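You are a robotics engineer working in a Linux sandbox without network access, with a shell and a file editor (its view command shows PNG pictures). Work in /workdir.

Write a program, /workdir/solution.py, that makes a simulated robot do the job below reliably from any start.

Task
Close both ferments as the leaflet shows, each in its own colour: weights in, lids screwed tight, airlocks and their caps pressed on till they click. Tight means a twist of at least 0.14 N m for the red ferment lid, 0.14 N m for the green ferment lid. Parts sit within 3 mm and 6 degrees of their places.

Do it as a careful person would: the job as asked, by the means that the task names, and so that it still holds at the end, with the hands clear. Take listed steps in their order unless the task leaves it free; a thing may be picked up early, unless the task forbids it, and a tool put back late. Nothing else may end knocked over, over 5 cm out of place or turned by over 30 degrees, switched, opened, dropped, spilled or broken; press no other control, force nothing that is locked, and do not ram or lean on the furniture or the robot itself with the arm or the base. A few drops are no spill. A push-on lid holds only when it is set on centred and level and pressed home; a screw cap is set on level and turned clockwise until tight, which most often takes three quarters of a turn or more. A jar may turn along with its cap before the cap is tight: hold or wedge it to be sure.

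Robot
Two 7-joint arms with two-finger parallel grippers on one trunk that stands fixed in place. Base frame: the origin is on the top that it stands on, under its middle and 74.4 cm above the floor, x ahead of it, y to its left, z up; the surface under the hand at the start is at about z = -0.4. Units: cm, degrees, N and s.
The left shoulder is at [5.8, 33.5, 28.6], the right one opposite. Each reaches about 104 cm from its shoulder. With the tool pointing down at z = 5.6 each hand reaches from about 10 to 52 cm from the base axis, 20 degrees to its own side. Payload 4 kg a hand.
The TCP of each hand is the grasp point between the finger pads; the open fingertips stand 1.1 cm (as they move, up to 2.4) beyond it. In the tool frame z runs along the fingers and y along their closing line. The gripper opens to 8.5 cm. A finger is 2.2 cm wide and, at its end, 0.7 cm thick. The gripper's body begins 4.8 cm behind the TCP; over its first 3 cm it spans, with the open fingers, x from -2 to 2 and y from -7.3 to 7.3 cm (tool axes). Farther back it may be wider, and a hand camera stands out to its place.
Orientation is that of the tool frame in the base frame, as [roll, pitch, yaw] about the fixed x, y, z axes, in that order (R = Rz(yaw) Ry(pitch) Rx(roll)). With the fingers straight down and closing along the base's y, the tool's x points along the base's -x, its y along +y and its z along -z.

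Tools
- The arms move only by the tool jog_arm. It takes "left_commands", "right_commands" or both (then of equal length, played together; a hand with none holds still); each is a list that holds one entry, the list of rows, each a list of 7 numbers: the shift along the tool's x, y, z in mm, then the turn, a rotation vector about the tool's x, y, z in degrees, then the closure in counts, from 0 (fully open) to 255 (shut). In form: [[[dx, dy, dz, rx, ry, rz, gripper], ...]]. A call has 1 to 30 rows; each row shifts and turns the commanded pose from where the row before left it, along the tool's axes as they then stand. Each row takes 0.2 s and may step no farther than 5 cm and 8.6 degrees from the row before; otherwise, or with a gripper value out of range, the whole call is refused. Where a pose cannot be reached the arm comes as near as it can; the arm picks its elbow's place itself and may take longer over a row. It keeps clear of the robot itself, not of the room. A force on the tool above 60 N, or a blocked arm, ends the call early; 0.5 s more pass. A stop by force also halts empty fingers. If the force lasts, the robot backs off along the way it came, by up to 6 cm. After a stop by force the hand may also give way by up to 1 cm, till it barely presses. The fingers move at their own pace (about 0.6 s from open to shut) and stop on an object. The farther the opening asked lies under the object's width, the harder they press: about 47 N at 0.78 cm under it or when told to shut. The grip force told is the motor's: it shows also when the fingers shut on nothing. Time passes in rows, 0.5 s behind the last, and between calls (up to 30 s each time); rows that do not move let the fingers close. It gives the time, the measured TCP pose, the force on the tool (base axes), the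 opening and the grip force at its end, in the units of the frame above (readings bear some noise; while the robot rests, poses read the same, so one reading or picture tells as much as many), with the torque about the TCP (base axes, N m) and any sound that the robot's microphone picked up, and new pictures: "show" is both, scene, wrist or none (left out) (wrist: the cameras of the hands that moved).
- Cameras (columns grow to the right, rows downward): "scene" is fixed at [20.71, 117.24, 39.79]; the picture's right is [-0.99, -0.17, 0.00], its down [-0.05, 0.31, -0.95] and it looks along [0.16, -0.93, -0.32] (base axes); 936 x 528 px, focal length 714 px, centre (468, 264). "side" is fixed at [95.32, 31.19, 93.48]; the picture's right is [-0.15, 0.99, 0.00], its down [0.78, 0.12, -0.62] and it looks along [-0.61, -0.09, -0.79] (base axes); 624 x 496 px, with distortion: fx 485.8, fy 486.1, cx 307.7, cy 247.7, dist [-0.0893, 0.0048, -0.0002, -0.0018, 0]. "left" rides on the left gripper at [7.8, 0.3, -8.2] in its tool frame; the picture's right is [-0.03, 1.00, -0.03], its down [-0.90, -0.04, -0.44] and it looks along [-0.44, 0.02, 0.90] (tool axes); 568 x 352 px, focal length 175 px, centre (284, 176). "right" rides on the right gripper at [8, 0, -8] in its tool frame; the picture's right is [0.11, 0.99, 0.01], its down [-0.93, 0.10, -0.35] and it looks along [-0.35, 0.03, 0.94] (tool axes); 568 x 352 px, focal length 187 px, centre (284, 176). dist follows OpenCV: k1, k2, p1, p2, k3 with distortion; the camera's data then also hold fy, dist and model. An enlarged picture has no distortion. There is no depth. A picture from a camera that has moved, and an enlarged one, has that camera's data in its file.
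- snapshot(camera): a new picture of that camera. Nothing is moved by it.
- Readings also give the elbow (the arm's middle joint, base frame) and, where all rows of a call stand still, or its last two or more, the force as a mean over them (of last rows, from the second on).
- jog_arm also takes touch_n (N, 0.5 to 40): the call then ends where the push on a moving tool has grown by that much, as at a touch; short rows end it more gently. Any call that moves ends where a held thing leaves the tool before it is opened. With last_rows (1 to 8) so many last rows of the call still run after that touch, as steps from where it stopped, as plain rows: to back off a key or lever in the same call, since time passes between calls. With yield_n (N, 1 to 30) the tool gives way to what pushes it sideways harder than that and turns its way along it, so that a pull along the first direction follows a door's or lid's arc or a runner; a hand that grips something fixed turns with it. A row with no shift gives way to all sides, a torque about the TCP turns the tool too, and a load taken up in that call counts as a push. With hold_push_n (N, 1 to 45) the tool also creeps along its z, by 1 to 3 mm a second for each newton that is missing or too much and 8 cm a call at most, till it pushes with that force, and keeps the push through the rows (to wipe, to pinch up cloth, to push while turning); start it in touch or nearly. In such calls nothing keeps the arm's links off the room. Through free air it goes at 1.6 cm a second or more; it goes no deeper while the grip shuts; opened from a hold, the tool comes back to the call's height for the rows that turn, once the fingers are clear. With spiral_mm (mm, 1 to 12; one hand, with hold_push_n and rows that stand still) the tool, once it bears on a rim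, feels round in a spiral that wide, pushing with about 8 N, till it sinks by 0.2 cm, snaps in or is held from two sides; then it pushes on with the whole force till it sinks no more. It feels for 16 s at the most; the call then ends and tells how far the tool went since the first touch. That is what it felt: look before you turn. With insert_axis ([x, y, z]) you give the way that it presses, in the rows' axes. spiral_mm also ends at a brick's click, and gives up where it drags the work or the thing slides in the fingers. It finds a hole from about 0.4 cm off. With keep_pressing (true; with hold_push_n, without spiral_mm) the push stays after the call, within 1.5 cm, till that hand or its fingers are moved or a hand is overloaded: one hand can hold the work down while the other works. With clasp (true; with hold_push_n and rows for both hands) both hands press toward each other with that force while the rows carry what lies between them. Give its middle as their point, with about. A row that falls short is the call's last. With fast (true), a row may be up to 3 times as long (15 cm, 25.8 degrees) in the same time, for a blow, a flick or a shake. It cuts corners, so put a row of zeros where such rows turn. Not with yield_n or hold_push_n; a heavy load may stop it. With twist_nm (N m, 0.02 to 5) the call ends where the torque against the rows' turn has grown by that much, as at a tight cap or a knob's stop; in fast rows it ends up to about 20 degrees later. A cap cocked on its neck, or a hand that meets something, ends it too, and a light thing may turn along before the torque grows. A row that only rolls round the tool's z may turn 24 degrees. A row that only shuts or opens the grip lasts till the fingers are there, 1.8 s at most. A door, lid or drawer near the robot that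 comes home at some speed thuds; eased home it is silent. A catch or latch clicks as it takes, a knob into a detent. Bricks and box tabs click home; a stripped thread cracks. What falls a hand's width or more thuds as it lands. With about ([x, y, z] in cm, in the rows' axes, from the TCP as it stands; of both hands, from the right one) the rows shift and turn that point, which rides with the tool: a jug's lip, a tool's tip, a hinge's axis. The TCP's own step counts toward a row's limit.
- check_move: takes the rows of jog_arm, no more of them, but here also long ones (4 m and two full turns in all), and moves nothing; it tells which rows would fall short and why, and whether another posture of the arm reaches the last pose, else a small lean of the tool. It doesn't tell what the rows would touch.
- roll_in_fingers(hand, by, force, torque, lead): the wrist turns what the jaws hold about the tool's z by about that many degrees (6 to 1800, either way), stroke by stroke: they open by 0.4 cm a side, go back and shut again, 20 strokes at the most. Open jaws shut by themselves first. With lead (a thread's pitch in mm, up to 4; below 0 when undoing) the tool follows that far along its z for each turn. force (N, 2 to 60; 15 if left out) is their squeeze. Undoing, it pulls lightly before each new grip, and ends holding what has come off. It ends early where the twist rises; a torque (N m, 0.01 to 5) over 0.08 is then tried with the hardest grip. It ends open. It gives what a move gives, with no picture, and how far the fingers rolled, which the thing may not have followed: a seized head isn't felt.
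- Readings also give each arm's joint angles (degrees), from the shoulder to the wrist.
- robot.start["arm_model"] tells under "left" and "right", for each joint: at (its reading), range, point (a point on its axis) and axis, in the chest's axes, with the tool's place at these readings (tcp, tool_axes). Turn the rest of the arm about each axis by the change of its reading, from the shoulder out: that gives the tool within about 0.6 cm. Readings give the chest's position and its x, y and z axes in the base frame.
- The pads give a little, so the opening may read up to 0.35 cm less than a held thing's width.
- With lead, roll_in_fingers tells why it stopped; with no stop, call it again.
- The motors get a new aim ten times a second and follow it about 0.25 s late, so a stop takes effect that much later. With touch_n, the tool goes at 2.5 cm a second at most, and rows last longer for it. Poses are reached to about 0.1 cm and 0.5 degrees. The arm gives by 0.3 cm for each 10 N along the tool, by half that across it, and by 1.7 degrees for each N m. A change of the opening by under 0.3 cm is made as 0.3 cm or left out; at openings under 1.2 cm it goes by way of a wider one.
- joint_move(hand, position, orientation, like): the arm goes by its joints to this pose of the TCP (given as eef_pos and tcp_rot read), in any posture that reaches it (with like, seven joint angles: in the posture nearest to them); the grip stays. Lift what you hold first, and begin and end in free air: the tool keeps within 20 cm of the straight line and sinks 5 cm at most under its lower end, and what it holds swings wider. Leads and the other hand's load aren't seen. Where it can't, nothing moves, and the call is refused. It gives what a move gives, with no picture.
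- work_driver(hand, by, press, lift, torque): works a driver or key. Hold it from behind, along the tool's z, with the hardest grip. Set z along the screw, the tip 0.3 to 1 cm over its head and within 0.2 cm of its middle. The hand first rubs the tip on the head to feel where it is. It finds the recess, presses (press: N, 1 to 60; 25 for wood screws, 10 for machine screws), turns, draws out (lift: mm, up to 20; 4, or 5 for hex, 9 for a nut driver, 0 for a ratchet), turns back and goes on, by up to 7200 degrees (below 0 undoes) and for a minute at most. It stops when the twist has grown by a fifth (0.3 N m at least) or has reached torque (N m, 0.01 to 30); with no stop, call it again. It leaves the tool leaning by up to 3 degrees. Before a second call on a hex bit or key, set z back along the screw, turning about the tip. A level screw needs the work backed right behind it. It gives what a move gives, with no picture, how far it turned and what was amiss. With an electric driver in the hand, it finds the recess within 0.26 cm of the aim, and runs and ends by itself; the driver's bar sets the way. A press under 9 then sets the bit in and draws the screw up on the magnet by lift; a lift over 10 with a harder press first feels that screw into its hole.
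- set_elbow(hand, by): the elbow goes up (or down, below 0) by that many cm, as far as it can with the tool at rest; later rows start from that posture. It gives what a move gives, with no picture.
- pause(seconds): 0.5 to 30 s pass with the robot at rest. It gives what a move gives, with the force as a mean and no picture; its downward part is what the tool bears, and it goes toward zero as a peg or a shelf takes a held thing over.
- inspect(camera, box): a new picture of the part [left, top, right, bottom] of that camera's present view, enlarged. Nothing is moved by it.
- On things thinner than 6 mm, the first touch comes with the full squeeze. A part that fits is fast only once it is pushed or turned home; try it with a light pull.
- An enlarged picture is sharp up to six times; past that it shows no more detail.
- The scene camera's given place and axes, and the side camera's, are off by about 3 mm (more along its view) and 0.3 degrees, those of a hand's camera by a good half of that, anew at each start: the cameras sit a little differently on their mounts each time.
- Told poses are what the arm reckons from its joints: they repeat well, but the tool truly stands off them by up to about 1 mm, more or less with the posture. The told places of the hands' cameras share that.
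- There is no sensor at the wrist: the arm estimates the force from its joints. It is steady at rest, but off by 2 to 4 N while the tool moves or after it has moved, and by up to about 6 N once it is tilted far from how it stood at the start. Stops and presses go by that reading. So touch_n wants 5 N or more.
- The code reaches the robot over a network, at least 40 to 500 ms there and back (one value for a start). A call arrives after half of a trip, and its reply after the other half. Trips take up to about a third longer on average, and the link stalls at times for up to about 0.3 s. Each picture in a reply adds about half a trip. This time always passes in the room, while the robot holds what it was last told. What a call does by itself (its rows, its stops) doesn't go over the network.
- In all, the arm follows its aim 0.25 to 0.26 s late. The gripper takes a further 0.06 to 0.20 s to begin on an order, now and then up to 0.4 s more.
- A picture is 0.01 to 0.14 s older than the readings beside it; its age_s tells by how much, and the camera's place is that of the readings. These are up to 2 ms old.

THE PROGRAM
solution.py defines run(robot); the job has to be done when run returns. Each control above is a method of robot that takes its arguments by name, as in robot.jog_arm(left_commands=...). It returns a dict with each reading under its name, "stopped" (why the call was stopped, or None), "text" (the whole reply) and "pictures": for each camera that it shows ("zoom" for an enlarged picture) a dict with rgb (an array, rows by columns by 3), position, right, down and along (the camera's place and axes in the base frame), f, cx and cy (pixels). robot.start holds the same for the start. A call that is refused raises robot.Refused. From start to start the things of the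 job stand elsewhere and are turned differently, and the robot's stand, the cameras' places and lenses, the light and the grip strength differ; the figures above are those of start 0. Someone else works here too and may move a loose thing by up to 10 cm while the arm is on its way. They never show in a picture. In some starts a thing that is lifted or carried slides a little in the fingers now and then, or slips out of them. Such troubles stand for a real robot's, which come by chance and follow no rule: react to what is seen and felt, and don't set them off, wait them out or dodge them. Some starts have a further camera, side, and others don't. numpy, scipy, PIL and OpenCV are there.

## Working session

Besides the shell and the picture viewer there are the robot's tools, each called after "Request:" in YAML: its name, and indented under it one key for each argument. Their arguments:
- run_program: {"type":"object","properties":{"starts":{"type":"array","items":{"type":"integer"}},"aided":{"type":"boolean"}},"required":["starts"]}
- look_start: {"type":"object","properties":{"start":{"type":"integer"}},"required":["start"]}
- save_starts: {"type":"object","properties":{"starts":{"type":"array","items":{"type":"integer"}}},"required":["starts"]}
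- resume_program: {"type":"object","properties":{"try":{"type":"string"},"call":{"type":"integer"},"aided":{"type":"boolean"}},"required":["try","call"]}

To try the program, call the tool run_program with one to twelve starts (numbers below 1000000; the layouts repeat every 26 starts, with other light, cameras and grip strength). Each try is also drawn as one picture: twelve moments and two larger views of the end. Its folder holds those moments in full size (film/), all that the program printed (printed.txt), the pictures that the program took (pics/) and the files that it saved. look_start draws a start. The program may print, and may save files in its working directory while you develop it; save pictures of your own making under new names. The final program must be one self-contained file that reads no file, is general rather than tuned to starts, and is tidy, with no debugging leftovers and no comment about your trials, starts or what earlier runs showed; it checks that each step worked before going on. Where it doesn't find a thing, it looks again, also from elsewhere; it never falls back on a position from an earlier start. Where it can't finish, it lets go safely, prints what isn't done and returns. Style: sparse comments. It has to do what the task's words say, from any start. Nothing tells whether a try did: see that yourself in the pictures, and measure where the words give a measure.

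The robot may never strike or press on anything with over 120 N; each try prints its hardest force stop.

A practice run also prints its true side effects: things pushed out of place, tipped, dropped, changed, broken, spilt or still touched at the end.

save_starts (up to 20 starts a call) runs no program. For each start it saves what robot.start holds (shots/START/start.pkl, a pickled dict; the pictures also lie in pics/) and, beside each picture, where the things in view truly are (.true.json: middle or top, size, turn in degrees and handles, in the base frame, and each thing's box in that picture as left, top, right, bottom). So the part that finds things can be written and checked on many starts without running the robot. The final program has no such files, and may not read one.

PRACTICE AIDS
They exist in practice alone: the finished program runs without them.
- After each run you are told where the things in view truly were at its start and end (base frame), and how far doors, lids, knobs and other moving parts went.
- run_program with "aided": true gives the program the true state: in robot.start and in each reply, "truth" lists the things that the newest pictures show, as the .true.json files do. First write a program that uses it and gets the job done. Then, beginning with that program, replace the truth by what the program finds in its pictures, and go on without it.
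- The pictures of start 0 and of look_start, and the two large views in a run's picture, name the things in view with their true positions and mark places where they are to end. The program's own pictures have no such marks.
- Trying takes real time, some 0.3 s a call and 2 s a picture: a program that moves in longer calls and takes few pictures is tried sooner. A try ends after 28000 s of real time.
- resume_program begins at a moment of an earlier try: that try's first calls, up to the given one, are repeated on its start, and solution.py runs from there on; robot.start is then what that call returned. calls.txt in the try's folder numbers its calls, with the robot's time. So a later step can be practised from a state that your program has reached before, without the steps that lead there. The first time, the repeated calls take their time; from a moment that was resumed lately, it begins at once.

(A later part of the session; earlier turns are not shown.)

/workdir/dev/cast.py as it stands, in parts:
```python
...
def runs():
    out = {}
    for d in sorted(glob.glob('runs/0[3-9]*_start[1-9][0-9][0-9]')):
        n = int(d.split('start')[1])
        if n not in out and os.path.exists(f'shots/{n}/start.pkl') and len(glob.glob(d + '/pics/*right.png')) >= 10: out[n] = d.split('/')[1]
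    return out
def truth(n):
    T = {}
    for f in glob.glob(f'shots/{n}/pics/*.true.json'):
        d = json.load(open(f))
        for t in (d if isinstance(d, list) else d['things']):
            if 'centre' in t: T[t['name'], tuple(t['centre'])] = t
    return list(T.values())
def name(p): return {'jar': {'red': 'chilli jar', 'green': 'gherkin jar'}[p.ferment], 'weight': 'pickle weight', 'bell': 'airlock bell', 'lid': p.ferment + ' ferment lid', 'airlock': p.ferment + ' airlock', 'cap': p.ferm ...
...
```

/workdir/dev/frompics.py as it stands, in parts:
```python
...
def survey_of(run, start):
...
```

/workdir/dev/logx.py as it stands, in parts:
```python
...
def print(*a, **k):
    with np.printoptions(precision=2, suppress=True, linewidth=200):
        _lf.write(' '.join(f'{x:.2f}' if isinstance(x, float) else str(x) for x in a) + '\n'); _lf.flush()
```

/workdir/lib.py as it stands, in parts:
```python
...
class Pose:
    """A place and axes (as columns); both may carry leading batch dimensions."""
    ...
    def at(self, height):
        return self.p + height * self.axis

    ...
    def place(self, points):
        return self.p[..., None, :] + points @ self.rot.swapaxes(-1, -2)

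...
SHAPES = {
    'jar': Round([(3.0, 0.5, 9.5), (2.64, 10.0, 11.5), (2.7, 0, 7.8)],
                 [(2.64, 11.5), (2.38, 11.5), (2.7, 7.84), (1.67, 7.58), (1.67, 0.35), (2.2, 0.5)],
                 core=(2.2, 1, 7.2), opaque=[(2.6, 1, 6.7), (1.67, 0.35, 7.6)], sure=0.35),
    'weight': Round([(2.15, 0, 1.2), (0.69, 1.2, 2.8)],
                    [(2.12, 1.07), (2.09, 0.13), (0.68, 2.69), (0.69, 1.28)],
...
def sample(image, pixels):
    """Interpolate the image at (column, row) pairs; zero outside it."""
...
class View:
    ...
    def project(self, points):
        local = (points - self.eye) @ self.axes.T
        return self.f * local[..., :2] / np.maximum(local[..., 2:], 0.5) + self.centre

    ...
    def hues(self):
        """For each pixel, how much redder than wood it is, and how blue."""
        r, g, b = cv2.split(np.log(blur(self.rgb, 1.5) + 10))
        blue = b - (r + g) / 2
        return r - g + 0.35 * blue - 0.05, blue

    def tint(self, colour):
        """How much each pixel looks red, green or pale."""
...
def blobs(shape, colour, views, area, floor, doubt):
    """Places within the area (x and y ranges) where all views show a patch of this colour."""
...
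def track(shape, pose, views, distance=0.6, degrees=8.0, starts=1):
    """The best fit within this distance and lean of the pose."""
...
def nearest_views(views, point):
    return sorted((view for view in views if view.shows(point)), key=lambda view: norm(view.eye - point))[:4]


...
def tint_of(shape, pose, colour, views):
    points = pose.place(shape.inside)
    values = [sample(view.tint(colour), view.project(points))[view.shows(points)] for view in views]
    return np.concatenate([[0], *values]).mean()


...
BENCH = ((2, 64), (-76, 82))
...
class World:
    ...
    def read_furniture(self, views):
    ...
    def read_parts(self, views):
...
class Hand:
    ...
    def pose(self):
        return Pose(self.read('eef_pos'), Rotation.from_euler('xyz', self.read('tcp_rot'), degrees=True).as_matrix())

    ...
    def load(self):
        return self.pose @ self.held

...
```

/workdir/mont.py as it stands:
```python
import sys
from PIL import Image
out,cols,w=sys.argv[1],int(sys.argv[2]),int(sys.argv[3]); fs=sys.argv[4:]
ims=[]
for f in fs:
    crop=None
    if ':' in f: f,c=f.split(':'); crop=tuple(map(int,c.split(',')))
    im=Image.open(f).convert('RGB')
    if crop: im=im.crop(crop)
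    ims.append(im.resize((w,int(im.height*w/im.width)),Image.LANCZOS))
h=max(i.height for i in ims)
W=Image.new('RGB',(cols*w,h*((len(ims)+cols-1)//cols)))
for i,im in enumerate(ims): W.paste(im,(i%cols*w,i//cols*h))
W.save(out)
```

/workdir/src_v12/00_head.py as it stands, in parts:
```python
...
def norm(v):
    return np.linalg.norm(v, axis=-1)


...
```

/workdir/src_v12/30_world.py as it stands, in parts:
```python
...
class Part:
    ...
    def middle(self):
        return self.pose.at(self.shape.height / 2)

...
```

View /workdir/runs/069_start345/film.png

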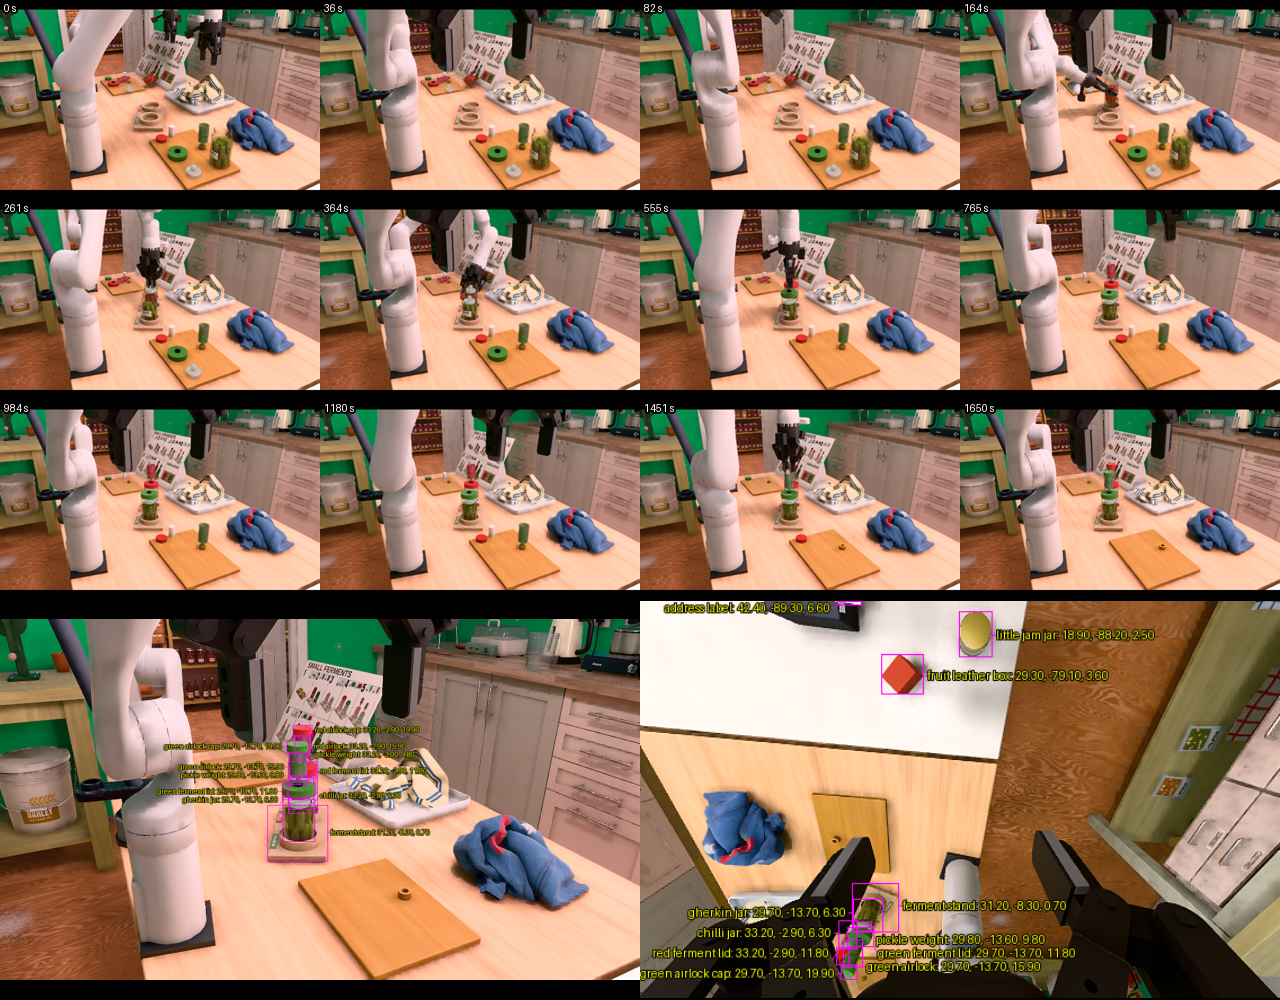

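View /workdir/runs/069_start352/film.png

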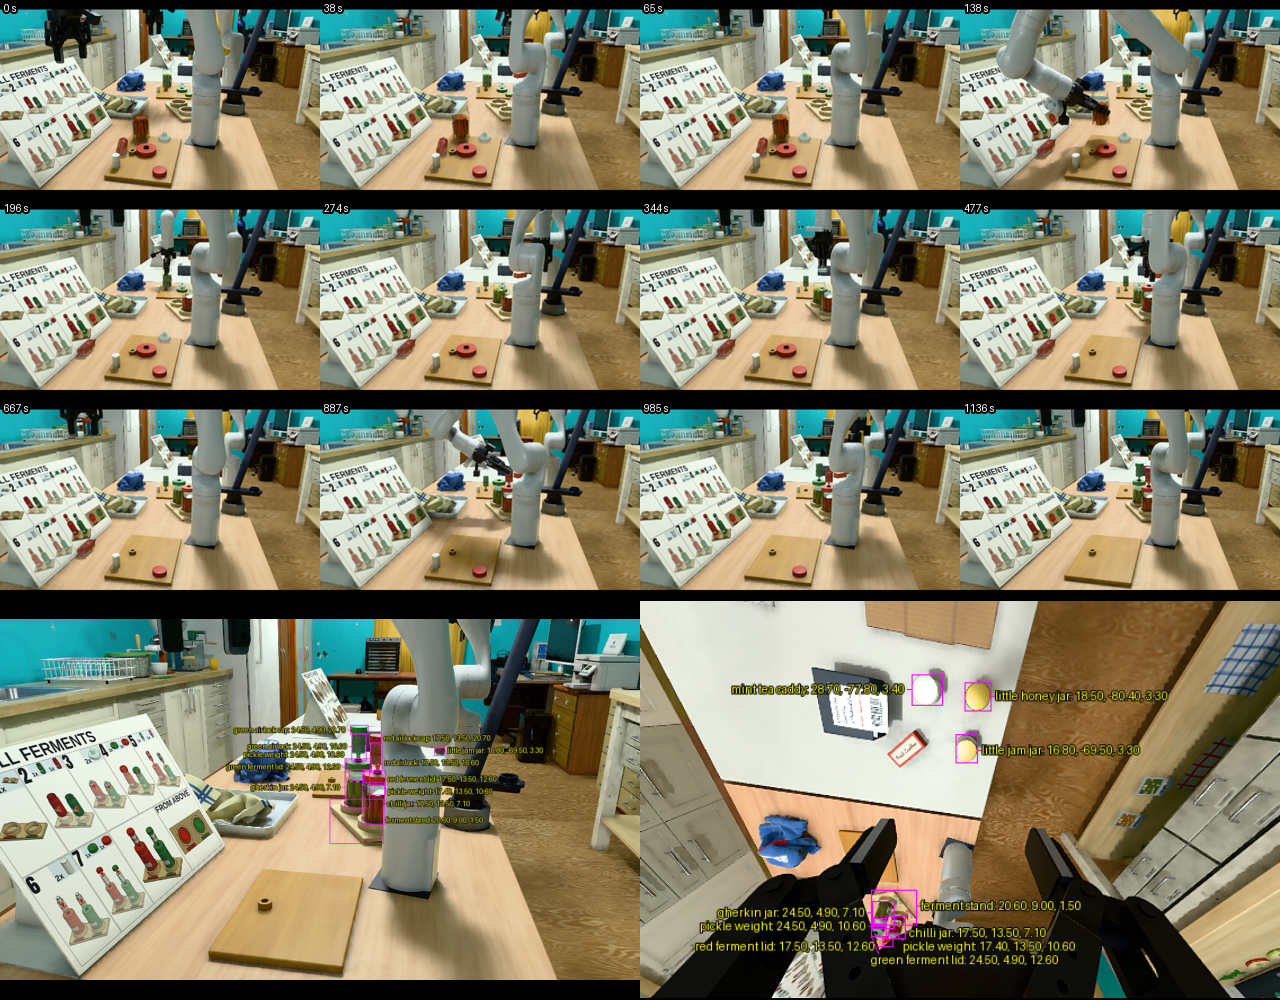

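Request:
save_starts:
  starts: [345,352,347]

```text
shots/345: start.pkl, pics/000_scene.true.json, pics/000_right.true.json, pics/000_left.true.json, pics/000_side.true.json
shots/352: start.pkl, pics/000_scene.true.json, pics/000_right.true.json, pics/000_left.true.json, pics/000_side.true.json
shots/347: start.pkl, pics/000_scene.true.json, pics/000_right.true.json, pics/000_left.true.json, pics/000_side.true.json
```

```bash
cd /workdir && cat src/20_view.py && sed -n 1,161p src/40_hand.py
```

```text
# ---------------------------------------------------------------- pictures

def blur(image, sigma):
    return cv2.GaussianBlur(np.asarray(image, np.float32), (0, 0), sigma)


def sample(image, pixels):
    """Interpolate the image at (column, row) pairs; zero outside it."""
    flat = np.asarray(pixels, np.float32).reshape(-1, 2)
    rows = np.zeros((len(flat) // 1024 + 1, 1024, 2), np.float32)
    rows.reshape(-1, 2)[:len(flat)] = flat
    values = cv2.remap(image, rows, None, cv2.INTER_LINEAR)
    return values.reshape(-1, *image.shape[2:])[:len(flat)].reshape(pixels.shape[:-1] + image.shape[2:])


def camera_of(picture):
    axes = np.transpose([picture['right'], picture['down'], picture['along']])
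    return Pose(np.array(picture['position']), Rotation.from_matrix(axes).as_matrix())


class View:
    """A picture with its camera."""

    def __init__(self, picture, correction=ORIGIN):
        self.rgb = np.asarray(picture['rgb'])
        self.camera = camera_of(picture) @ correction
        self.eye, self.axes = self.camera.p, self.camera.rot.T
        self.f = picture['f']
        self.centre = np.array([picture['cx'], picture['cy']]) - 0.5
        self.clear = np.pad(np.ones(np.array(self.rgb.shape[:2]) - 6, np.uint8), 3)
        self._tints = {}

    def project(self, points):
        local = (points - self.eye) @ self.axes.T
        return self.f * local[..., :2] / np.maximum(local[..., 2:], 0.5) + self.centre

    def scale(self, point):
        """Pixels to the cm at that point."""
        return self.f / np.maximum((point - self.eye) @ self.axes[2], 0.5)

    def shows(self, points):
        return sample(self.clear, self.project(points)) > 0

    def hide(self, cloud):
        hull = cv2.convexHull(self.project(cloud).astype(np.int32))
        cv2.fillConvexPoly(self.clear, hull, 0)
        cv2.polylines(self.clear, [hull], True, 0, int(4 + self.f / 60))

    def trace(self, shape, pose):
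        """The shape's outline: its points, their pixels, normals and visible lengths in cm."""
        points, steps, facing = shape.outline(pose, self.eye)
        pixels = self.project(points)
        along = (self.project(points + 0.01 * steps) - pixels) * 100
        return points, pixels, unit(along[..., ::-1] * [1, -1]), facing * norm(along) / self.scale(points)

    def tensor(self):
        smooth = blur(self.rgb, 0.8)
        gx, gy = (cv2.Sobel(smooth, -1, i, 1 - i, scale=1 / 8) for i in (1, 0))
        xx, yy = dot(gx, gx), dot(gy, gy)
        return np.dstack([xx - yy, 2 * dot(gx, gy), xx + yy])

    def grain(self):
        return float(np.median(self.tensor[::4, ::4, 2]))

    def edges(self, pixels, spread):
        """At these pixels, the edge direction as (cos, sin) of the doubled angle, fading where there is no edge,
        and the mask."""
        spread, flat, size = max(spread, 0.7), pixels.reshape(-1, 2), self.clear.shape[::-1]
        low = np.clip([axis.min() - 3 * spread for axis in flat.T], 0, np.subtract(size, 2)).astype(np.int16)
        high = np.clip([axis.max() + 3 * spread for axis in flat.T], low + 2, size).astype(np.int16)
        window = np.s_[low[1]:high[1], low[0]:high[0]]
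        tensor = blur(self.tensor[window], spread)
        tensor /= tensor[..., 2:] + 2 * self.grain + 8 / spread
        tensor[..., 2] = 1
        return sample(tensor * self.clear[window][..., None], pixels - low)

    def hues(self):
        """For each pixel, how much redder than wood it is, and how blue."""
        r, g, b = cv2.split(np.log(blur(self.rgb, 1.5) + 10))
        blue = b - (r + g) / 2
        return r - g + 0.35 * blue - 0.05, blue

    def tint(self, colour):
        """How much each pixel looks red, green or pale."""
        if colour not in self._tints:
            hue, blue = self.hues()
            sparse = hue[::4, ::4]
            if colour == 'red':
                likeness = ramp(hue, 0.1, 0.35)
            elif colour == 'green':
                red_cast = np.clip(np.median(sparse) + 0.08, 0, 0.08)
                likeness = ramp(red_cast - hue, 0.17, 0.35) * ramp(-blue, 0, 0.12)
            else:
                wood = np.median(blue[::4, ::4][sparse >= min(-0.1, np.quantile(sparse, 0.95))])
                # Pale parts let some of what lies under them shine through.
                blue += 0.25 * (blue - cv2.blur(blue, [int(10 * self.f / max(self.eye[2], 10))] * 2))
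                likeness = ramp(blue, min(wood + 0.03, -0.2), -0.05) * ramp(np.abs(hue + 0.1), 0.3, 0.2)
            self._tints[colour] = np.float32(likeness)
        return self._tints[colour]


def stitch(tiles):
    """Join overlapping enlargements of one view, evening out their exposure."""
    centres = np.array([[tile['cx'], tile['cy']] for tile in tiles])
    centre = centres.max(0)
    rows, columns = tiles[0]['rgb'].shape[:2]
    size = tuple((np.ptp(centres, axis=0) + [columns, rows]).astype(int))
    feather = np.float32(np.outer(np.bartlett(rows) + 1e-3, np.bartlett(columns) + 1e-3))
    total, weight = np.zeros((*size[::-1], 3), np.float32), np.zeros(size[::-1], np.float32)
    for tile, shift in zip(tiles, centre - centres):
        move = np.c_[np.eye(2), shift]
        rgb = cv2.warpAffine(np.float32(tile['rgb']), move, size, flags=cv2.INTER_CUBIC,
                             borderMode=cv2.BORDER_REPLICATE)
        share = cv2.warpAffine(feather, move, size)
        both = (share > 0) & (weight > 0)
        if both.any():
            rgb *= (total[both] / weight[both, None]).mean(0) / np.maximum(rgb[both].mean(0), 1)
        total += rgb * share[..., None]
        weight += share
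    rgb = np.maximum(total, 0) / np.maximum(weight, 1e-9)[..., None]
    return dict(tiles[-1], rgb=np.float16(rgb), cx=centre[0], cy=centre[1])
# ---------------------------------------------------------------- one arm

class Hand:
    """One arm with its gripper and camera. `held` is the pose of its `part` in the tool frame."""

    def __init__(self, robot, readings, side):
        self.robot, self.readings, self.side = robot, readings, side
        self.chain = Chain(readings['arm_model'][side], readings['chest position'], readings['chest axes'])
        self.mirror = np.array([1, np.sign(self.chain.shoulder[1]), 1])
        picture = readings['pictures'][side]
        self.mount = self.pose.inverse() @ camera_of(picture)
        self.f, self.centre = picture['f'], np.array([picture['cx'], picture['cy']])
        self.correction, self.opening = ORIGIN, OPEN
        self.other = self.part = self.held = self.taken_at = None
        self.clicked = False

    def read(self, name):
        return np.array(self.readings[f'{self.side}_{name}'])

    @property
    def pose(self):
        return Pose(self.read('eef_pos'), Rotation.from_euler('xyz', self.read('tcp_rot'), degrees=True).as_matrix())

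    @property
    def load(self):
        return self.pose @ self.held

    @property
    def width(self):
        return float(self.read('gripper_width'))

    @property
    def posture(self):
        return self.chain.nearest(self.pose, self.read('joint angles'))[0]

    @property
    def roll(self):
        """How far the wrist is turned clockwise."""
        return self.read('joint angles')[6] * np.sign(self.chain.axes[6] @ self.chain.rot[:, 2])

    @property
    def cloud(self):
        """Points on the gripper and its load, in the tool frame."""
        load = [self.held.place(self.part.shape.cloud)] if self.part else []
        return np.vstack(tool_blocks(max(self.width, self.opening)) + load)

    def note(self, reply):
        self.readings.update(reply)
        self.clicked |= bool(re.search('heard:.*(snap|click)', reply['text']))
        if self.part and ('left the tool' in reply['text'] or self.width < self.opening + 0.12):
            part = self.part
            part.pose, self.part, self.held = self.load, None, None
            raise Dropped(f'the {part} slipped out')
        return reply['stopped']

    def commands(self, steps):
        closure = round(255 * (1 - np.clip(self.opening / OPEN, 0, 1)))
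        return {f'{self.side}_commands': [[[*map(float, step), closure] for step in steps]]}

    def playable(self, steps):
        """How many of these rows the arm can play before its joints or the robot itself are in the way."""
        short = re.search(r'fall short: rows? (\d+)', self.robot.check_move(**self.commands(steps))['text'])
        return int(short[1]) - 1 if short else len(steps)

    def jog(self, steps, **options):
        """Play rows of shifts and turns; return why they stopped early, if they did."""
        for first in range(0, len(steps), 30):
            if stop := self.note(self.robot.jog_arm(**self.commands(steps[first:first + 30]), **options)):
                return stop
        return None

    def follow(self, path, **options):
        """Play a path whose first pose stands for the present one."""
        starts = Pose(np.vstack([self.pose.p, path.p[1:-1]]), np.concatenate([[self.pose.rot], path.rot[1:-1]]))
        steps = starts.inverse() @ path[1:]
        return self.jog(np.c_[10 * steps.p, Rotation.from_matrix(steps.rot).as_rotvec(degrees=True)], **options)

    def line(self, goal, speed=15.0, **options):
        start = self.pose
        spin = Rotation.from_matrix(start.rot.T @ goal.rot).as_rotvec(degrees=True)
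        shares = np.linspace(0, 1, 2 + int(max(norm(goal.p - start.p) / speed / 0.2, norm(spin) / 8)))[:, None]
        turns = Rotation.from_rotvec(shares * spin, degrees=True).as_matrix()
        return self.follow(Pose(start.p + shares * (goal.p - start.p), start.rot @ turns), **options)

    def swing_to(self, goal, posture):
        """Go by the joints; return why that stopped early, if it did. The arm stays put if it finds no way."""
        angles = Rotation.from_matrix(goal.rot @ turn(Y, 0.01)).as_euler('xyz', degrees=True)
        try:
            return self.note(self.robot.joint_move(hand=self.side, position=goal.p.tolist(),
                                                   orientation=angles.tolist(), like=posture.tolist()))
        except self.robot.Refused:
            return None

    def raise_elbow(self):
        with contextlib.suppress(self.robot.Refused):
            self.note(self.robot.set_elbow(hand=self.side, by=30))

    def trim(self, goal):
        """Go straight to the goal, and take up what is left of the move, above all sideways."""
        for count, leeway in enumerate(np.linspace(0.03, 0.08, 6)):
            if norm((self.pose.p - goal.p)[:2]) > leeway or not self.pose.near(goal, 2.5 * leeway, 9 * leeway):
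                self.line(goal, 6)
            if count > 1 and not self.pose.near(goal, 0.3, 2):
                raise Setback(f'the {self.side} hand is kept from its place')

    def grip(self, opening):
        self.opening = min(opening, OPEN)
        self.jog(np.zeros((1, 6)))

    def release(self, opening):
        if self.part:
            self.part.pose = self.load
        self.part = self.held = None
        self.grip(opening)

    def enlarge(self, middle, zoom):
        size = np.rint(2 * self.centre / zoom)
        corner = np.clip(np.rint(middle - size / 2), 0, 2 * self.centre - size)
        box = [int(value) for value in (*corner, *(corner + size))]
        return self.robot.inspect(camera=self.side, box=box)['pictures']['zoom']

    def picture_of(self, cloud):
        local = (self.pose @ self.mount).inverse().place(cloud)
        pixels = self.f * local[:, :2] / np.maximum(local[:, 2:], 1) + self.centre
        low, high = pixels.min(0), pixels.max(0)
        return self.enlarge((low + high) / 2, np.clip((2 * self.centre / (high - low)).min(), 1.2, 5.5))

    def view(self, picture, with_load=False):
        """The picture with the gripper masked out, and with_load its part too."""
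        view = View(picture, self.correction)
        for block in tool_blocks(self.width)[:9]:
            view.hide(self.pose.place(block))
        if self.part and with_load:
            for r, low, high in self.part.shape.body:
                view.hide(self.load.place(np.vstack([circle(r + 0.1, low - 0.1), circle(r + 0.1, high)])))
        return view

    def look(self, shape, pose, margin=1.2, with_load=True):
        cloud = (pose.place(shape.cloud)[:, None] + circle(margin, 0, 6)).reshape(-1, 3)
        return self.view(self.picture_of(cloud), with_load)

    def would_see(self, tools, points):
        """Which points would be in the picture with the tool at each of these poses."""
        camera, (columns, rows) = self.pose @ self.mount, 2 * self.centre.astype(int)
        blank = dict(zip(('right', 'down', 'along'), camera.rot.T), position=camera.p, f=self.f,
                     cx=self.centre[0], cy=self.centre[1], rgb=np.zeros((rows, columns, 3)))
        return self.view(blank, True).shows((self.pose @ tools.inverse()).place(points))

    def snapshot(self):
        return self.view(self.robot.snapshot(camera=self.side)['pictures'][self.side])

    def panorama(self):
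        middles = self.centre * grid([0.685, 1.315], [0.333, 0.953])
        return self.view(stitch([self.enlarge(middle, 3) for middle in middles]))

    def calibrate(self):
        self.grip(OPEN)
        pads = [self.pose.place(grid([-2, 2], side * np.array([3.5, 5.8]), [-2, 2])) for side in (1, -1)]
        correction, match = camera_correction(self.pose, [View(self.picture_of(pad)) for pad in pads])
        if match > 0.7:
            self.correction = correction
```

```bash
cd /workdir && cat > dev/s345.py <<'EOF'
import sys; sys.path.insert(0,'dev')
from frompics import *
import lib
start=pickle.load(open('shots/345/start.pkl','rb'))
j,pans,tr=survey_of('069_start345',start); w=j.world; w.read_furniture(pans)
pickle.dump((w,pans),open('tmp/s345.pkl','wb'))
S=SHAPES['airlock']; T=Pose(np.array([41.8,-36.2,4.5-4.25]))
near=nearest_views(pans,T.at(4.25))
f=track(S,T,near); print('true track',f.match,f.pose.p-T.p,'tint',tint_of(S,f.pose,'green',near),[round(tint_of(S,f.pose,'green',[v]),2) for v in near])
for v in near:
    h,b=v.hues(); px=v.project(T.place(S.inside)); print(v.eye, 'hue',sample(h,px).mean(),'blue',sample(b,px).mean(),'median',np.median(h[::4,::4]),sample(np.float32(v.rgb),px).mean(0))
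print(blobs(S,'green',pans,BENCH,w.table,lambda p:0))
ims=[]
for v in near:
    c=v.project(T.at(4.25)).astype(int); sl=np.s_[max(c[1]-150,0):c[1]+150,max(c[0]-150,0):c[0]+150]
    a=np.uint8(np.clip(v.rgb[sl],0,255))[...,::-1]; t=cv2.cvtColor(np.uint8(255*v.tint('green')[sl]),cv2.COLOR_GRAY2BGR)
    ims.append(np.vstack([cv2.resize(a,(300,300)),cv2.resize(t,(300,300))]))
cv2.imwrite('tmp/a.png',np.hstack(ims))
w.read_parts(pans)
for p in w.parts.values(): print(p,p.pose and p.middle)
EOF
time ./py dev/s345.py
```

```text
true track 0.7078415907683027 [ 0.02  0.02 -0.01] tint 0.18038212013957294 [np.float64(0.08), np.float64(0.21), np.float64(0.23)]
[ 45.99 -28.05  48.62] hue -0.0105785765 blue -0.6397741 median 0.10543071 [138.02 102.28  58.61]
[ 32.04 -53.02  48.73] hue -0.09720724 blue -0.76676923 median 0.06522876 [121.7   95.45  44.86]
[28.4  -7.09 48.66] hue -0.12072301 blue -0.90795636 median 0.1147838 [88.53 68.2  27.17]
[array([ 43.6, -45.2,   6.8]), array([ 33.6, -36.4,   1.8]), array([50.4, 22. ,  4.8]), array([46.8, 34.4,  4.8]), array([18.4, 43.6,  0.8])]
red ferment's jar [41.97 27.9   4.29]
green ferment's jar [ 43.27 -44.79   5.89]
red ferment's weight [27.57 21.61  1.54]
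green ferment's weight [ 34.23 -46.63   1.53]
red ferment's lid [20.55 32.55  1.12]
green ferment's lid [ 32.76 -37.71   1.42]
red ferment's airlock [27.3  37.14  1.74]
green ferment's airlock None
red ferment's bell [28.31 42.79  2.03]
green ferment's bell [ 34.71 -26.11   2.15]
red ferment's cap [ 30.44 -28.     1.09]
green ferment's cap [18.47 43.47  0.72]
real	1m0.327s
user	1m2.432s
sys	0m1.834s
```

View /workdir/tmp/a.png

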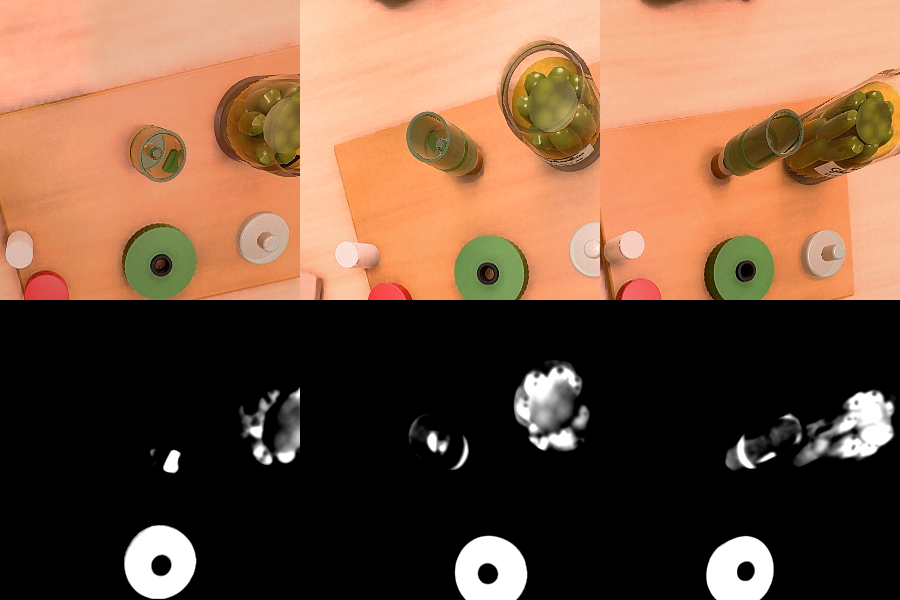

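```bash
cd /workdir && ls runs | tr '\n' ' ' && echo && ls shots | tr '\n' ' ' && ls runs/069_start345 && for r in runs/0[3-9]*; do n=$(ls $r/pics 2>/dev/null | wc -l); [ $n -gt 90 ] && echo -n "$(basename $r):$n "; done; echo; ls data/sv | head -50 | tr '\n' ' '; cat dev/cast.py dev/t_cast.py; head -c 700 shots/345/pics/000_scene.true.json
```

```text
002_start0 004_start7 005_start16 005_start17 005_start6 005_start9 006_start16 007_start16 008_start1 008_start3 008_start8 009_start0 009_start11 009_start12 009_start13 009_start17 009_start19 009_start2 009_start4 009_start5 009_start6 009_start7 009_start9 010_start10 010_start14 010_start15 010_start18 010_start33 010_start37 011_start0 011_start10 012_start10 013_start10 013_start13 014_start10 015_start10 016_start10 017_start0 017_start16 017_start17 018_start1 018_start16 018_start17 019_start19 019_start3 019_start8 020_start2 020_start4 020_start5 020_start7 020_start8 020_start9 021_start8 022_start11 022_start12 022_start13 022_start14 022_start15 022_start6 022_start9 023_start0 023_start10 023_start11 023_start18 023_start19 023_start3 023_start53 023_start60 024_start3 025_start20 025_start21 025_start22 025_start23 025_start24 025_start25 026_start22 026_start23 026_start24 027_start22 028_start22 029_start23 030_start22 030_start23 030_start24 030_start48 030_start49 030_start50 031_start50 032_start100 032_start101 032_start102 032_start103 032_start104 032_start105 032_start106 032_start107 033_start108 033_start109 033_start110 033_start111 033_start112 033_start113 033_start114 033_start115 033_start116 034_start117 034_start118 034_start119 034_start120 034_start121 034_start122 034_start123 034_start124 034_start125 036_start117 037_start117 038_start117 039_start200 039_start201 039_start202 039_start203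 039_start204 039_start205 039_start206 039_start221 040_start203 040_start205 043_start205 044_start205 045_start205 046_start205 047_start230 048_start256 048_start257 049_start300 049_start301 049_start302 049_start303 049_start304 049_start305 049_start306 049_start307 049_start308 050_start303 051_start303 052_start303 053_start303 054_start303 055_start303 056_start303 057_start303 058_start205 058_start303 058_start308 058_start60 059_start309 059_start310 059_start311 059_start312 059_start313 059_start314 059_start315 059_start316 059_start329 061_start317 061_start318 061_start319 061_start320 061_start321 061_start322 061_start323 061_start324 061_start325 063_start320 063_start326 063_start327 063_start328 063_start330 063_start331 063_start332 063_start333 063_start334 064_start326 064_start327 064_start328 065_start323 065_start329 065_start334 066_start335 066_start336 066_start337 066_start338 066_start339 066_start340 066_start341 066_start342 066_start343 068_start329 068_start334 068_start342 069_start344 069_start345 069_start346 069_start347 069_start348 069_start349 069_start350 069_start351 069_start352 
0 1 10 100 101 102 103 104 105 106 107 108 109 11 110 111 112 113 114 115 116 117 118 119 12 120 121 122 123 124 125 13 14 15 16 17 18 19 2 200 201 202 203 204 205 206 221 26 27 28 29 3 30 300 301 302 303 304 305 306 307 308 309 31 310 311 312 313 314 315 316 317 318 319 32 320 321 322 323 324 325 329 33 334 34 342 345 347 35 352 36 37 38 39 4 40 41 42 43 44 45 5 6 7 8 9 calls.txt
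film
film.png
pics
printed.txt
solution.py
030_start22:354 030_start23:296 030_start24:324 030_start48:322 030_start49:296 030_start50:430 032_start100:314 032_start101:296 032_start102:316 032_start103:316 032_start104:328 032_start105:288 032_start106:320 032_start107:312 033_start108:304 033_start109:316 033_start110:300 033_start111:316 033_start112:326 033_start113:302 033_start114:300 033_start115:292 033_start116:300 034_start117:332 034_start118:296 034_start119:310 034_start120:296 034_start121:328 034_start122:330 034_start123:296 034_start124:304 034_start125:336 037_start117:96 038_start117:136 039_start200:312 039_start201:292 039_start202:308 039_start203:302 039_start204:320 039_start205:276 039_start206:324 039_start221:314 040_start203:316 040_start205:252 044_start205:122 048_start256:314 048_start257:296 049_start300:324 049_start301:310 049_start302:316 049_start303:340 049_start304:322 049_start305:296 049_start306:298 049_start307:314 049_start308:322 058_start205:326 058_start303:330 058_start308:332 058_start60:328 059_start309:296 059_start310:332 059_start311:316 059_start312:324 059_start313:338 059_start314:408 059_start315:330 059_start316:306 059_start329:316 061_start317:318 061_start318:320 061_start319:296 061_start320:724 061_start321:308 061_start322:288 061_start323:288 061_start324:328 061_start325:320 063_start320:342 063_start326:298 063_start327:306 063_start328:310 063_start330:322 063_start331:292 063_start332:308 063_start333:340 063_start334:376 064_start326:496 064_start327:332 064_start328:304 065_start323:330 065_start329:312 065_start334:322 066_start335:312 066_start336:318 066_start337:304 066_start338:312 066_start339:310 066_start340:308 066_start341:318 066_start342:974 066_start343:330 068_start329:324 068_start334:314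 068_start342:304 069_start344:298 069_start345:736 069_start346:332 069_start347:320 069_start348:288 069_start349:288 069_start350:304 069_start351:330 069_start352:422 
100.pkl 101.pkl 102.pkl 103.pkl 104.pkl 105.pkl 106.pkl 107.pkl 108.pkl 109.pkl 110.pkl 111.pkl 112.pkl 113.pkl 114.pkl 115.pkl 116.pkl 117.pkl 118.pkl 119.pkl 120.pkl 121.pkl 122.pkl 123.pkl 124.pkl 125.pkl 200.pkl 201.pkl 202.pkl 203.pkl 204.pkl 205.pkl 206.pkl 221.pkl from dev.frompics import *
import os
def runs():
    out = {}
    for d in sorted(glob.glob('runs/0[3-9]*_start[1-9][0-9][0-9]')):
        n = int(d.split('start')[1])
        if n not in out and os.path.exists(f'shots/{n}/start.pkl') and len(glob.glob(d + '/pics/*right.png')) >= 10: out[n] = d.split('/')[1]
    return out
def truth(n):
    T = {}
    for f in glob.glob(f'shots/{n}/pics/*.true.json'):
        d = json.load(open(f))
        for t in (d if isinstance(d, list) else d['things']):
            if 'centre' in t: T[t['name'], tuple(t['centre'])] = t
    return list(T.values())
def name(p): return {'jar': {'red': 'chilli jar', 'green': 'gherkin jar'}[p.ferment], 'weight': 'pickle weight', 'bell': 'airlock bell', 'lid': p.ferment + ' ferment lid', 'airlock': p.ferment + ' airlock', 'cap': p.ferment + ' airlock cap'}[p.kind]
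def load(n, run): return survey_of(run, pickle.load(open(f'shots/{n}/start.pkl', 'rb')))
from dev.cast import *
cv2.setNumThreads(1)
for n, run in list(runs().items())[int(sys.argv[1])::2]:
    j, pans, tr = load(n, run); T = truth(n); w = j.world; w.read_furniture(pans); out = []
    st = [t for t in T if t['name'] == 'ferment stand'][0]
    for old in (False, True):
        if old:
            for v in pans:
                hue, blue = v.hues(); v._tints['green'] = np.float32(ramp(-hue, 0.17, 0.35) * ramp(-blue, 0, 0.12))
            for p in w.parts.values(): p.fitted = p.colour != 'green' and bool(p.pose)
        w.read_parts(pans); bad = []
        for p in w.parts.values():
            ts = [t for t in T if t['name'] == name(p)]
            if not p.fitted and (not p.pose or len(ts) == 1 + (p.colour == 'pale') and min(norm(p.middle - t['centre']) for t in ts) > 1.5): bad.append(f"{p.ferment} {p.kind} {p.pose and p.middle.round()}")
        out.append(bad)
    print(n, 'table', round(w.table - st['foot_top_z'][0], 1), 'new', out[0], 'old(green)', out[1], flush=True)
{"time_s": 0.0, "things": [{"name": "ferment stand", "centre": [31.1, -8.4, 0.7], "size": [22.4, 11.0, 3.3], "yaw": -107.0, "tilt": 0, "foot_top_z": [-0.9, 2.4], "box": [390, 268, 478, 354]}, {"name": "chilli jar", "centre": [41.7, 28.1, 4.4], "size": [6.0, 6.0, 11.5], "yaw": 101.0, "tilt": 59, "foot_top_z": [-1.3, 10.0], "box": [415, 170, 479, 229]}, {"name": "pickle weight", "centre": [27.3, 21.8, 1.7], "size": [4.3, 4.3, 2.8], "yaw": -131.0, "tilt": 0, "foot_top_z": [0.3, 3.1], "box": [366, 222, 390, 242]}, {"name": "airlock bell", "centre": [28.1, 43.0, 2.2], "size": [2.1, 2.1, 3.8], "yaw": 159.0, "tilt": 0, "foot_top_z": [0.3, 4.1], "box": [359, 183, 370, 196]}, {"name": "gherkin jar", 
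```

Request:
save_starts:
  starts: [326,327,328,330,331,332,333,335,336,337,338,339,340,341,343,344,346,348,349,350]

```text
shots/326: start.pkl, pics/000_scene.true.json, pics/000_right.true.json, pics/000_left.true.json, pics/000_side.true.json
shots/327: start.pkl, pics/000_scene.true.json, pics/000_right.true.json, pics/000_left.true.json, pics/000_side.true.json
shots/328: start.pkl, pics/000_scene.true.json, pics/000_right.true.json, pics/000_left.true.json, pics/000_side.true.json
shots/330: start.pkl, pics/000_scene.true.json, pics/000_right.true.json, pics/000_left.true.json, pics/000_side.true.json
shots/331: start.pkl, pics/000_scene.true.json, pics/000_right.true.json, pics/000_left.true.json, pics/000_side.true.json
shots/332: start.pkl, pics/000_scene.true.json, pics/000_right.true.json, pics/000_left.true.json, pics/000_side.true.json
shots/333: start.pkl, pics/000_scene.true.json, pics/000_right.true.json, pics/000_left.true.json, pics/000_side.true.json
shots/335: start.pkl, pics/000_scene.true.json, pics/000_right.true.json, pics/000_left.true.json, pics/000_side.true.json
shots/336: start.pkl, pics/000_scene.true.json, pics/000_right.true.json, pics/000_left.true.json, pics/000_side.true.json
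shots/337: start.pkl, pics/000_scene.true.json, pics/000_right.true.json, pics/000_left.true.json, pics/000_side.true.json
shots/338: start.pkl, pics/000_scene.true.json, pics/000_right.true.json, pics/000_left.true.json, pics/000_side.true.json
shots/339: start.pkl, pics/000_scene.true.json, pics/000_right.true.json, pics/000_left.true.json, pics/000_side.true.json
shots/340: start.pkl, pics/000_scene.true.json, pics/000_right.true.json, pics/000_left.true.json, pics/000_side.true.json
shots/341: start.pkl, pics/000_scene.true.json, pics/000_right.true.json, pics/000_left.true.json, pics/000_side.true.json
shots/343: start.pkl, pics/000_scene.true.json, pics/000_right.true.json, pics/000_left.true.json, pics/000_side.true.json
shots/344: start.pkl, pics/000_scene.true.json, pics/000_right.true.json, pics/000_left.true.json, pics/000_side.true.json
shots/346: start.pkl, pics/000_scene.true.json, pics/000_right.true.json, pics/000_left.true.json, pics/000_side.true.json
shots/348: start.pkl, pics/000_scene.true.json, pics/000_right.true.json, pics/000_left.true.json, pics/000_side.true.json
shots/349: start.pkl, pics/000_scene.true.json, pics/000_right.true.json, pics/000_left.true.json, pics/000_side.true.json
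shots/350: start.pkl, pics/000_scene.true.json, pics/000_right.true.json, pics/000_left.true.json, pics/000_side.true.json
```

Request:
save_starts:
  starts: [351]

```text
shots/351: start.pkl, pics/000_scene.true.json, pics/000_right.true.json, pics/000_left.true.json, pics/000_side.true.json
```

```bash
cd /workdir && mkdir -p data/pans && cat > dev/mkpans.py <<'EOF'
from dev.cast import *
from multiprocessing import Pool
import time
cv2.setNumThreads(1)
def one(a):
    n,run=a
    if os.path.exists(f'data/pans/{n}.pkl'): return
    t0=time.time()
    try: j,pans,tr=load(n,run)
    except Exception as e: print(n,'ERR',e); return
    T=truth(n); w=j.world; w.read_furniture(pans); w.read_parts(pans); bad=[]
    for p in w.parts.values():
        ts=[t for t in T if t['name']==name(p)]
        if not p.pose or len(ts)==1+(p.colour=='pale') and min(norm(p.middle-t['centre']) for t in ts)>1.5: bad.append(f"{p.ferment} {p.kind} {p.pose and p.middle.round()}")
    for v in pans:
        v._tints={}; vars(v).pop('tensor',None)
    w.clutter=None
    pickle.dump((w,pans,T),open(f'data/pans/{n}.pkl','wb'))
    print(n,bad,round(time.time()-t0),flush=True)
if __name__=='__main__':
    with Pool(2) as p: p.map(one,list(runs().items())[::-1],1)
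EOF
nohup ./py dev/mkpans.py > tmp/mkpans.txt 2>&1 &
sleep 5; cd /workdir; sed -n 1,140p runs/069_start352/calls.txt | cut -c1-150 | sed -n 60,140p
```

```text
60 59.9 s jog_arm
61 59.9 s snapshot
62 62.6 s jog_arm
63 62.7 s inspect
64 62.8 s inspect
65 62.9 s inspect
66 63.0 s inspect
67 64.0 s jog_arm
68 64.0 s snapshot
69 65.2 s jog_arm
70 65.3 s snapshot
71 67.4 s jog_arm
72 67.5 s snapshot
73 70.0 s jog_arm
74 73.1 s joint_move
75 73.1 s inspect
76 73.2 s inspect
77 73.3 s inspect
78 73.5 s inspect
79 75.1 s jog_arm
80 75.2 s snapshot
81 76.4 s jog_arm
82 76.5 s snapshot
83 78.7 s jog_arm
84 78.7 s snapshot
85 113.3 s jog_arm
86 117.0 s joint_move
87 118.7 s jog_arm
88 122.5 s jog_arm
89 122.6 s inspect
90 124.5 s jog_arm
91 124.5 s inspect
92 126.0 s jog_arm
93 126.1 s inspect
94 128.7 s jog_arm
95 130.7 s jog_arm
96 131.5 s jog_arm
97 131.6 s inspect
98 135.2 s jog_arm
99 136.4 s jog_arm
100 137.9 s jog_arm
101 141.7 s jog_arm
102 144.4 s joint_move
103 144.5 s inspect
104 146.2 s jog_arm
105 146.2 s inspect
106 147.5 s jog_arm
107 147.6 s inspect
108 149.2 s jog_arm
109 149.9 s jog_arm
110 150.7 s jog_arm
111 151.5 s jog_arm
112 152.2 s jog_arm
113 155.2 s jog_arm
114 156.6 s jog_arm
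115 158.9 s jog_arm
116 159.9 s jog_arm
117 162.8 s jog_arm
118 162.9 s inspect
119 165.0 s jog_arm
120 165.0 s inspect
121 171.6 s jog_arm
122 174.9 s joint_move
123 176.5 s jog_arm
124 179.9 s jog_arm
125 180.0 s inspect
126 181.6 s jog_arm
127 184.5 s joint_move
128 184.6 s inspect
129 185.9 s jog_arm
130 187.8 s joint_move
131 187.9 s inspect
132 191.1 s jog_arm
133 192.3 s jog_arm
134 193.1 s jog_arm
135 193.8 s jog_arm
136 193.9 s inspect
137 196.3 s jog_arm
138 197.3 s jog_arm
139 198.9 s jog_arm
140 202.0 s jog_arm
```

```bash
cd /workdir && cat tmp/mkpans.txt; pgrep -af mkpans; md5sum solution.py; ls runs/069_start352/pics/*.png | sed -n 48,56p; python3 mont.py tmp/a.png 3 480 $(ls runs/069_start352/pics/*.png | sed -n 51,56p)
```

```text
352 [] 61
351 [] 63
349 [] 60
350 [] 65
348 [] 57
347 [] 54
345 ['green airlock None'] 55
346 [] 62
344 [] 60
343 [] 57
342 [] 55
341 [] 54
340 [] 56
339 ['green airlock None'] 60
338 [] 57
337 [] 56
336 [] 58
335 [] 61
334 [] 60
333 [] 59
332 [] 63
331 [] 60
328 [] 61
330 [] 68
327 [] 56
326 [] 55
325 [] 54
324 [] 61
323 [] 56
322 [] 57
321 [] 56
320 [] 61
319 [] 61
318 [] 62
317 [] 59
329 [] 59
316 [] 56
315 [] 57
fa57a036392a147e0a714921f50fff4e  solution.py
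runs/069_start352/pics/091_right.png
runs/069_start352/pics/093_right.png
runs/069_start352/pics/096_right.png
runs/069_start352/pics/103_zoom.png
runs/069_start352/pics/105_zoom.png
runs/069_start352/pics/107_zoom.png
runs/069_start352/pics/112_zoom.png
runs/069_start352/pics/119_zoom.png
runs/069_start352/pics/122_zoom.png
```

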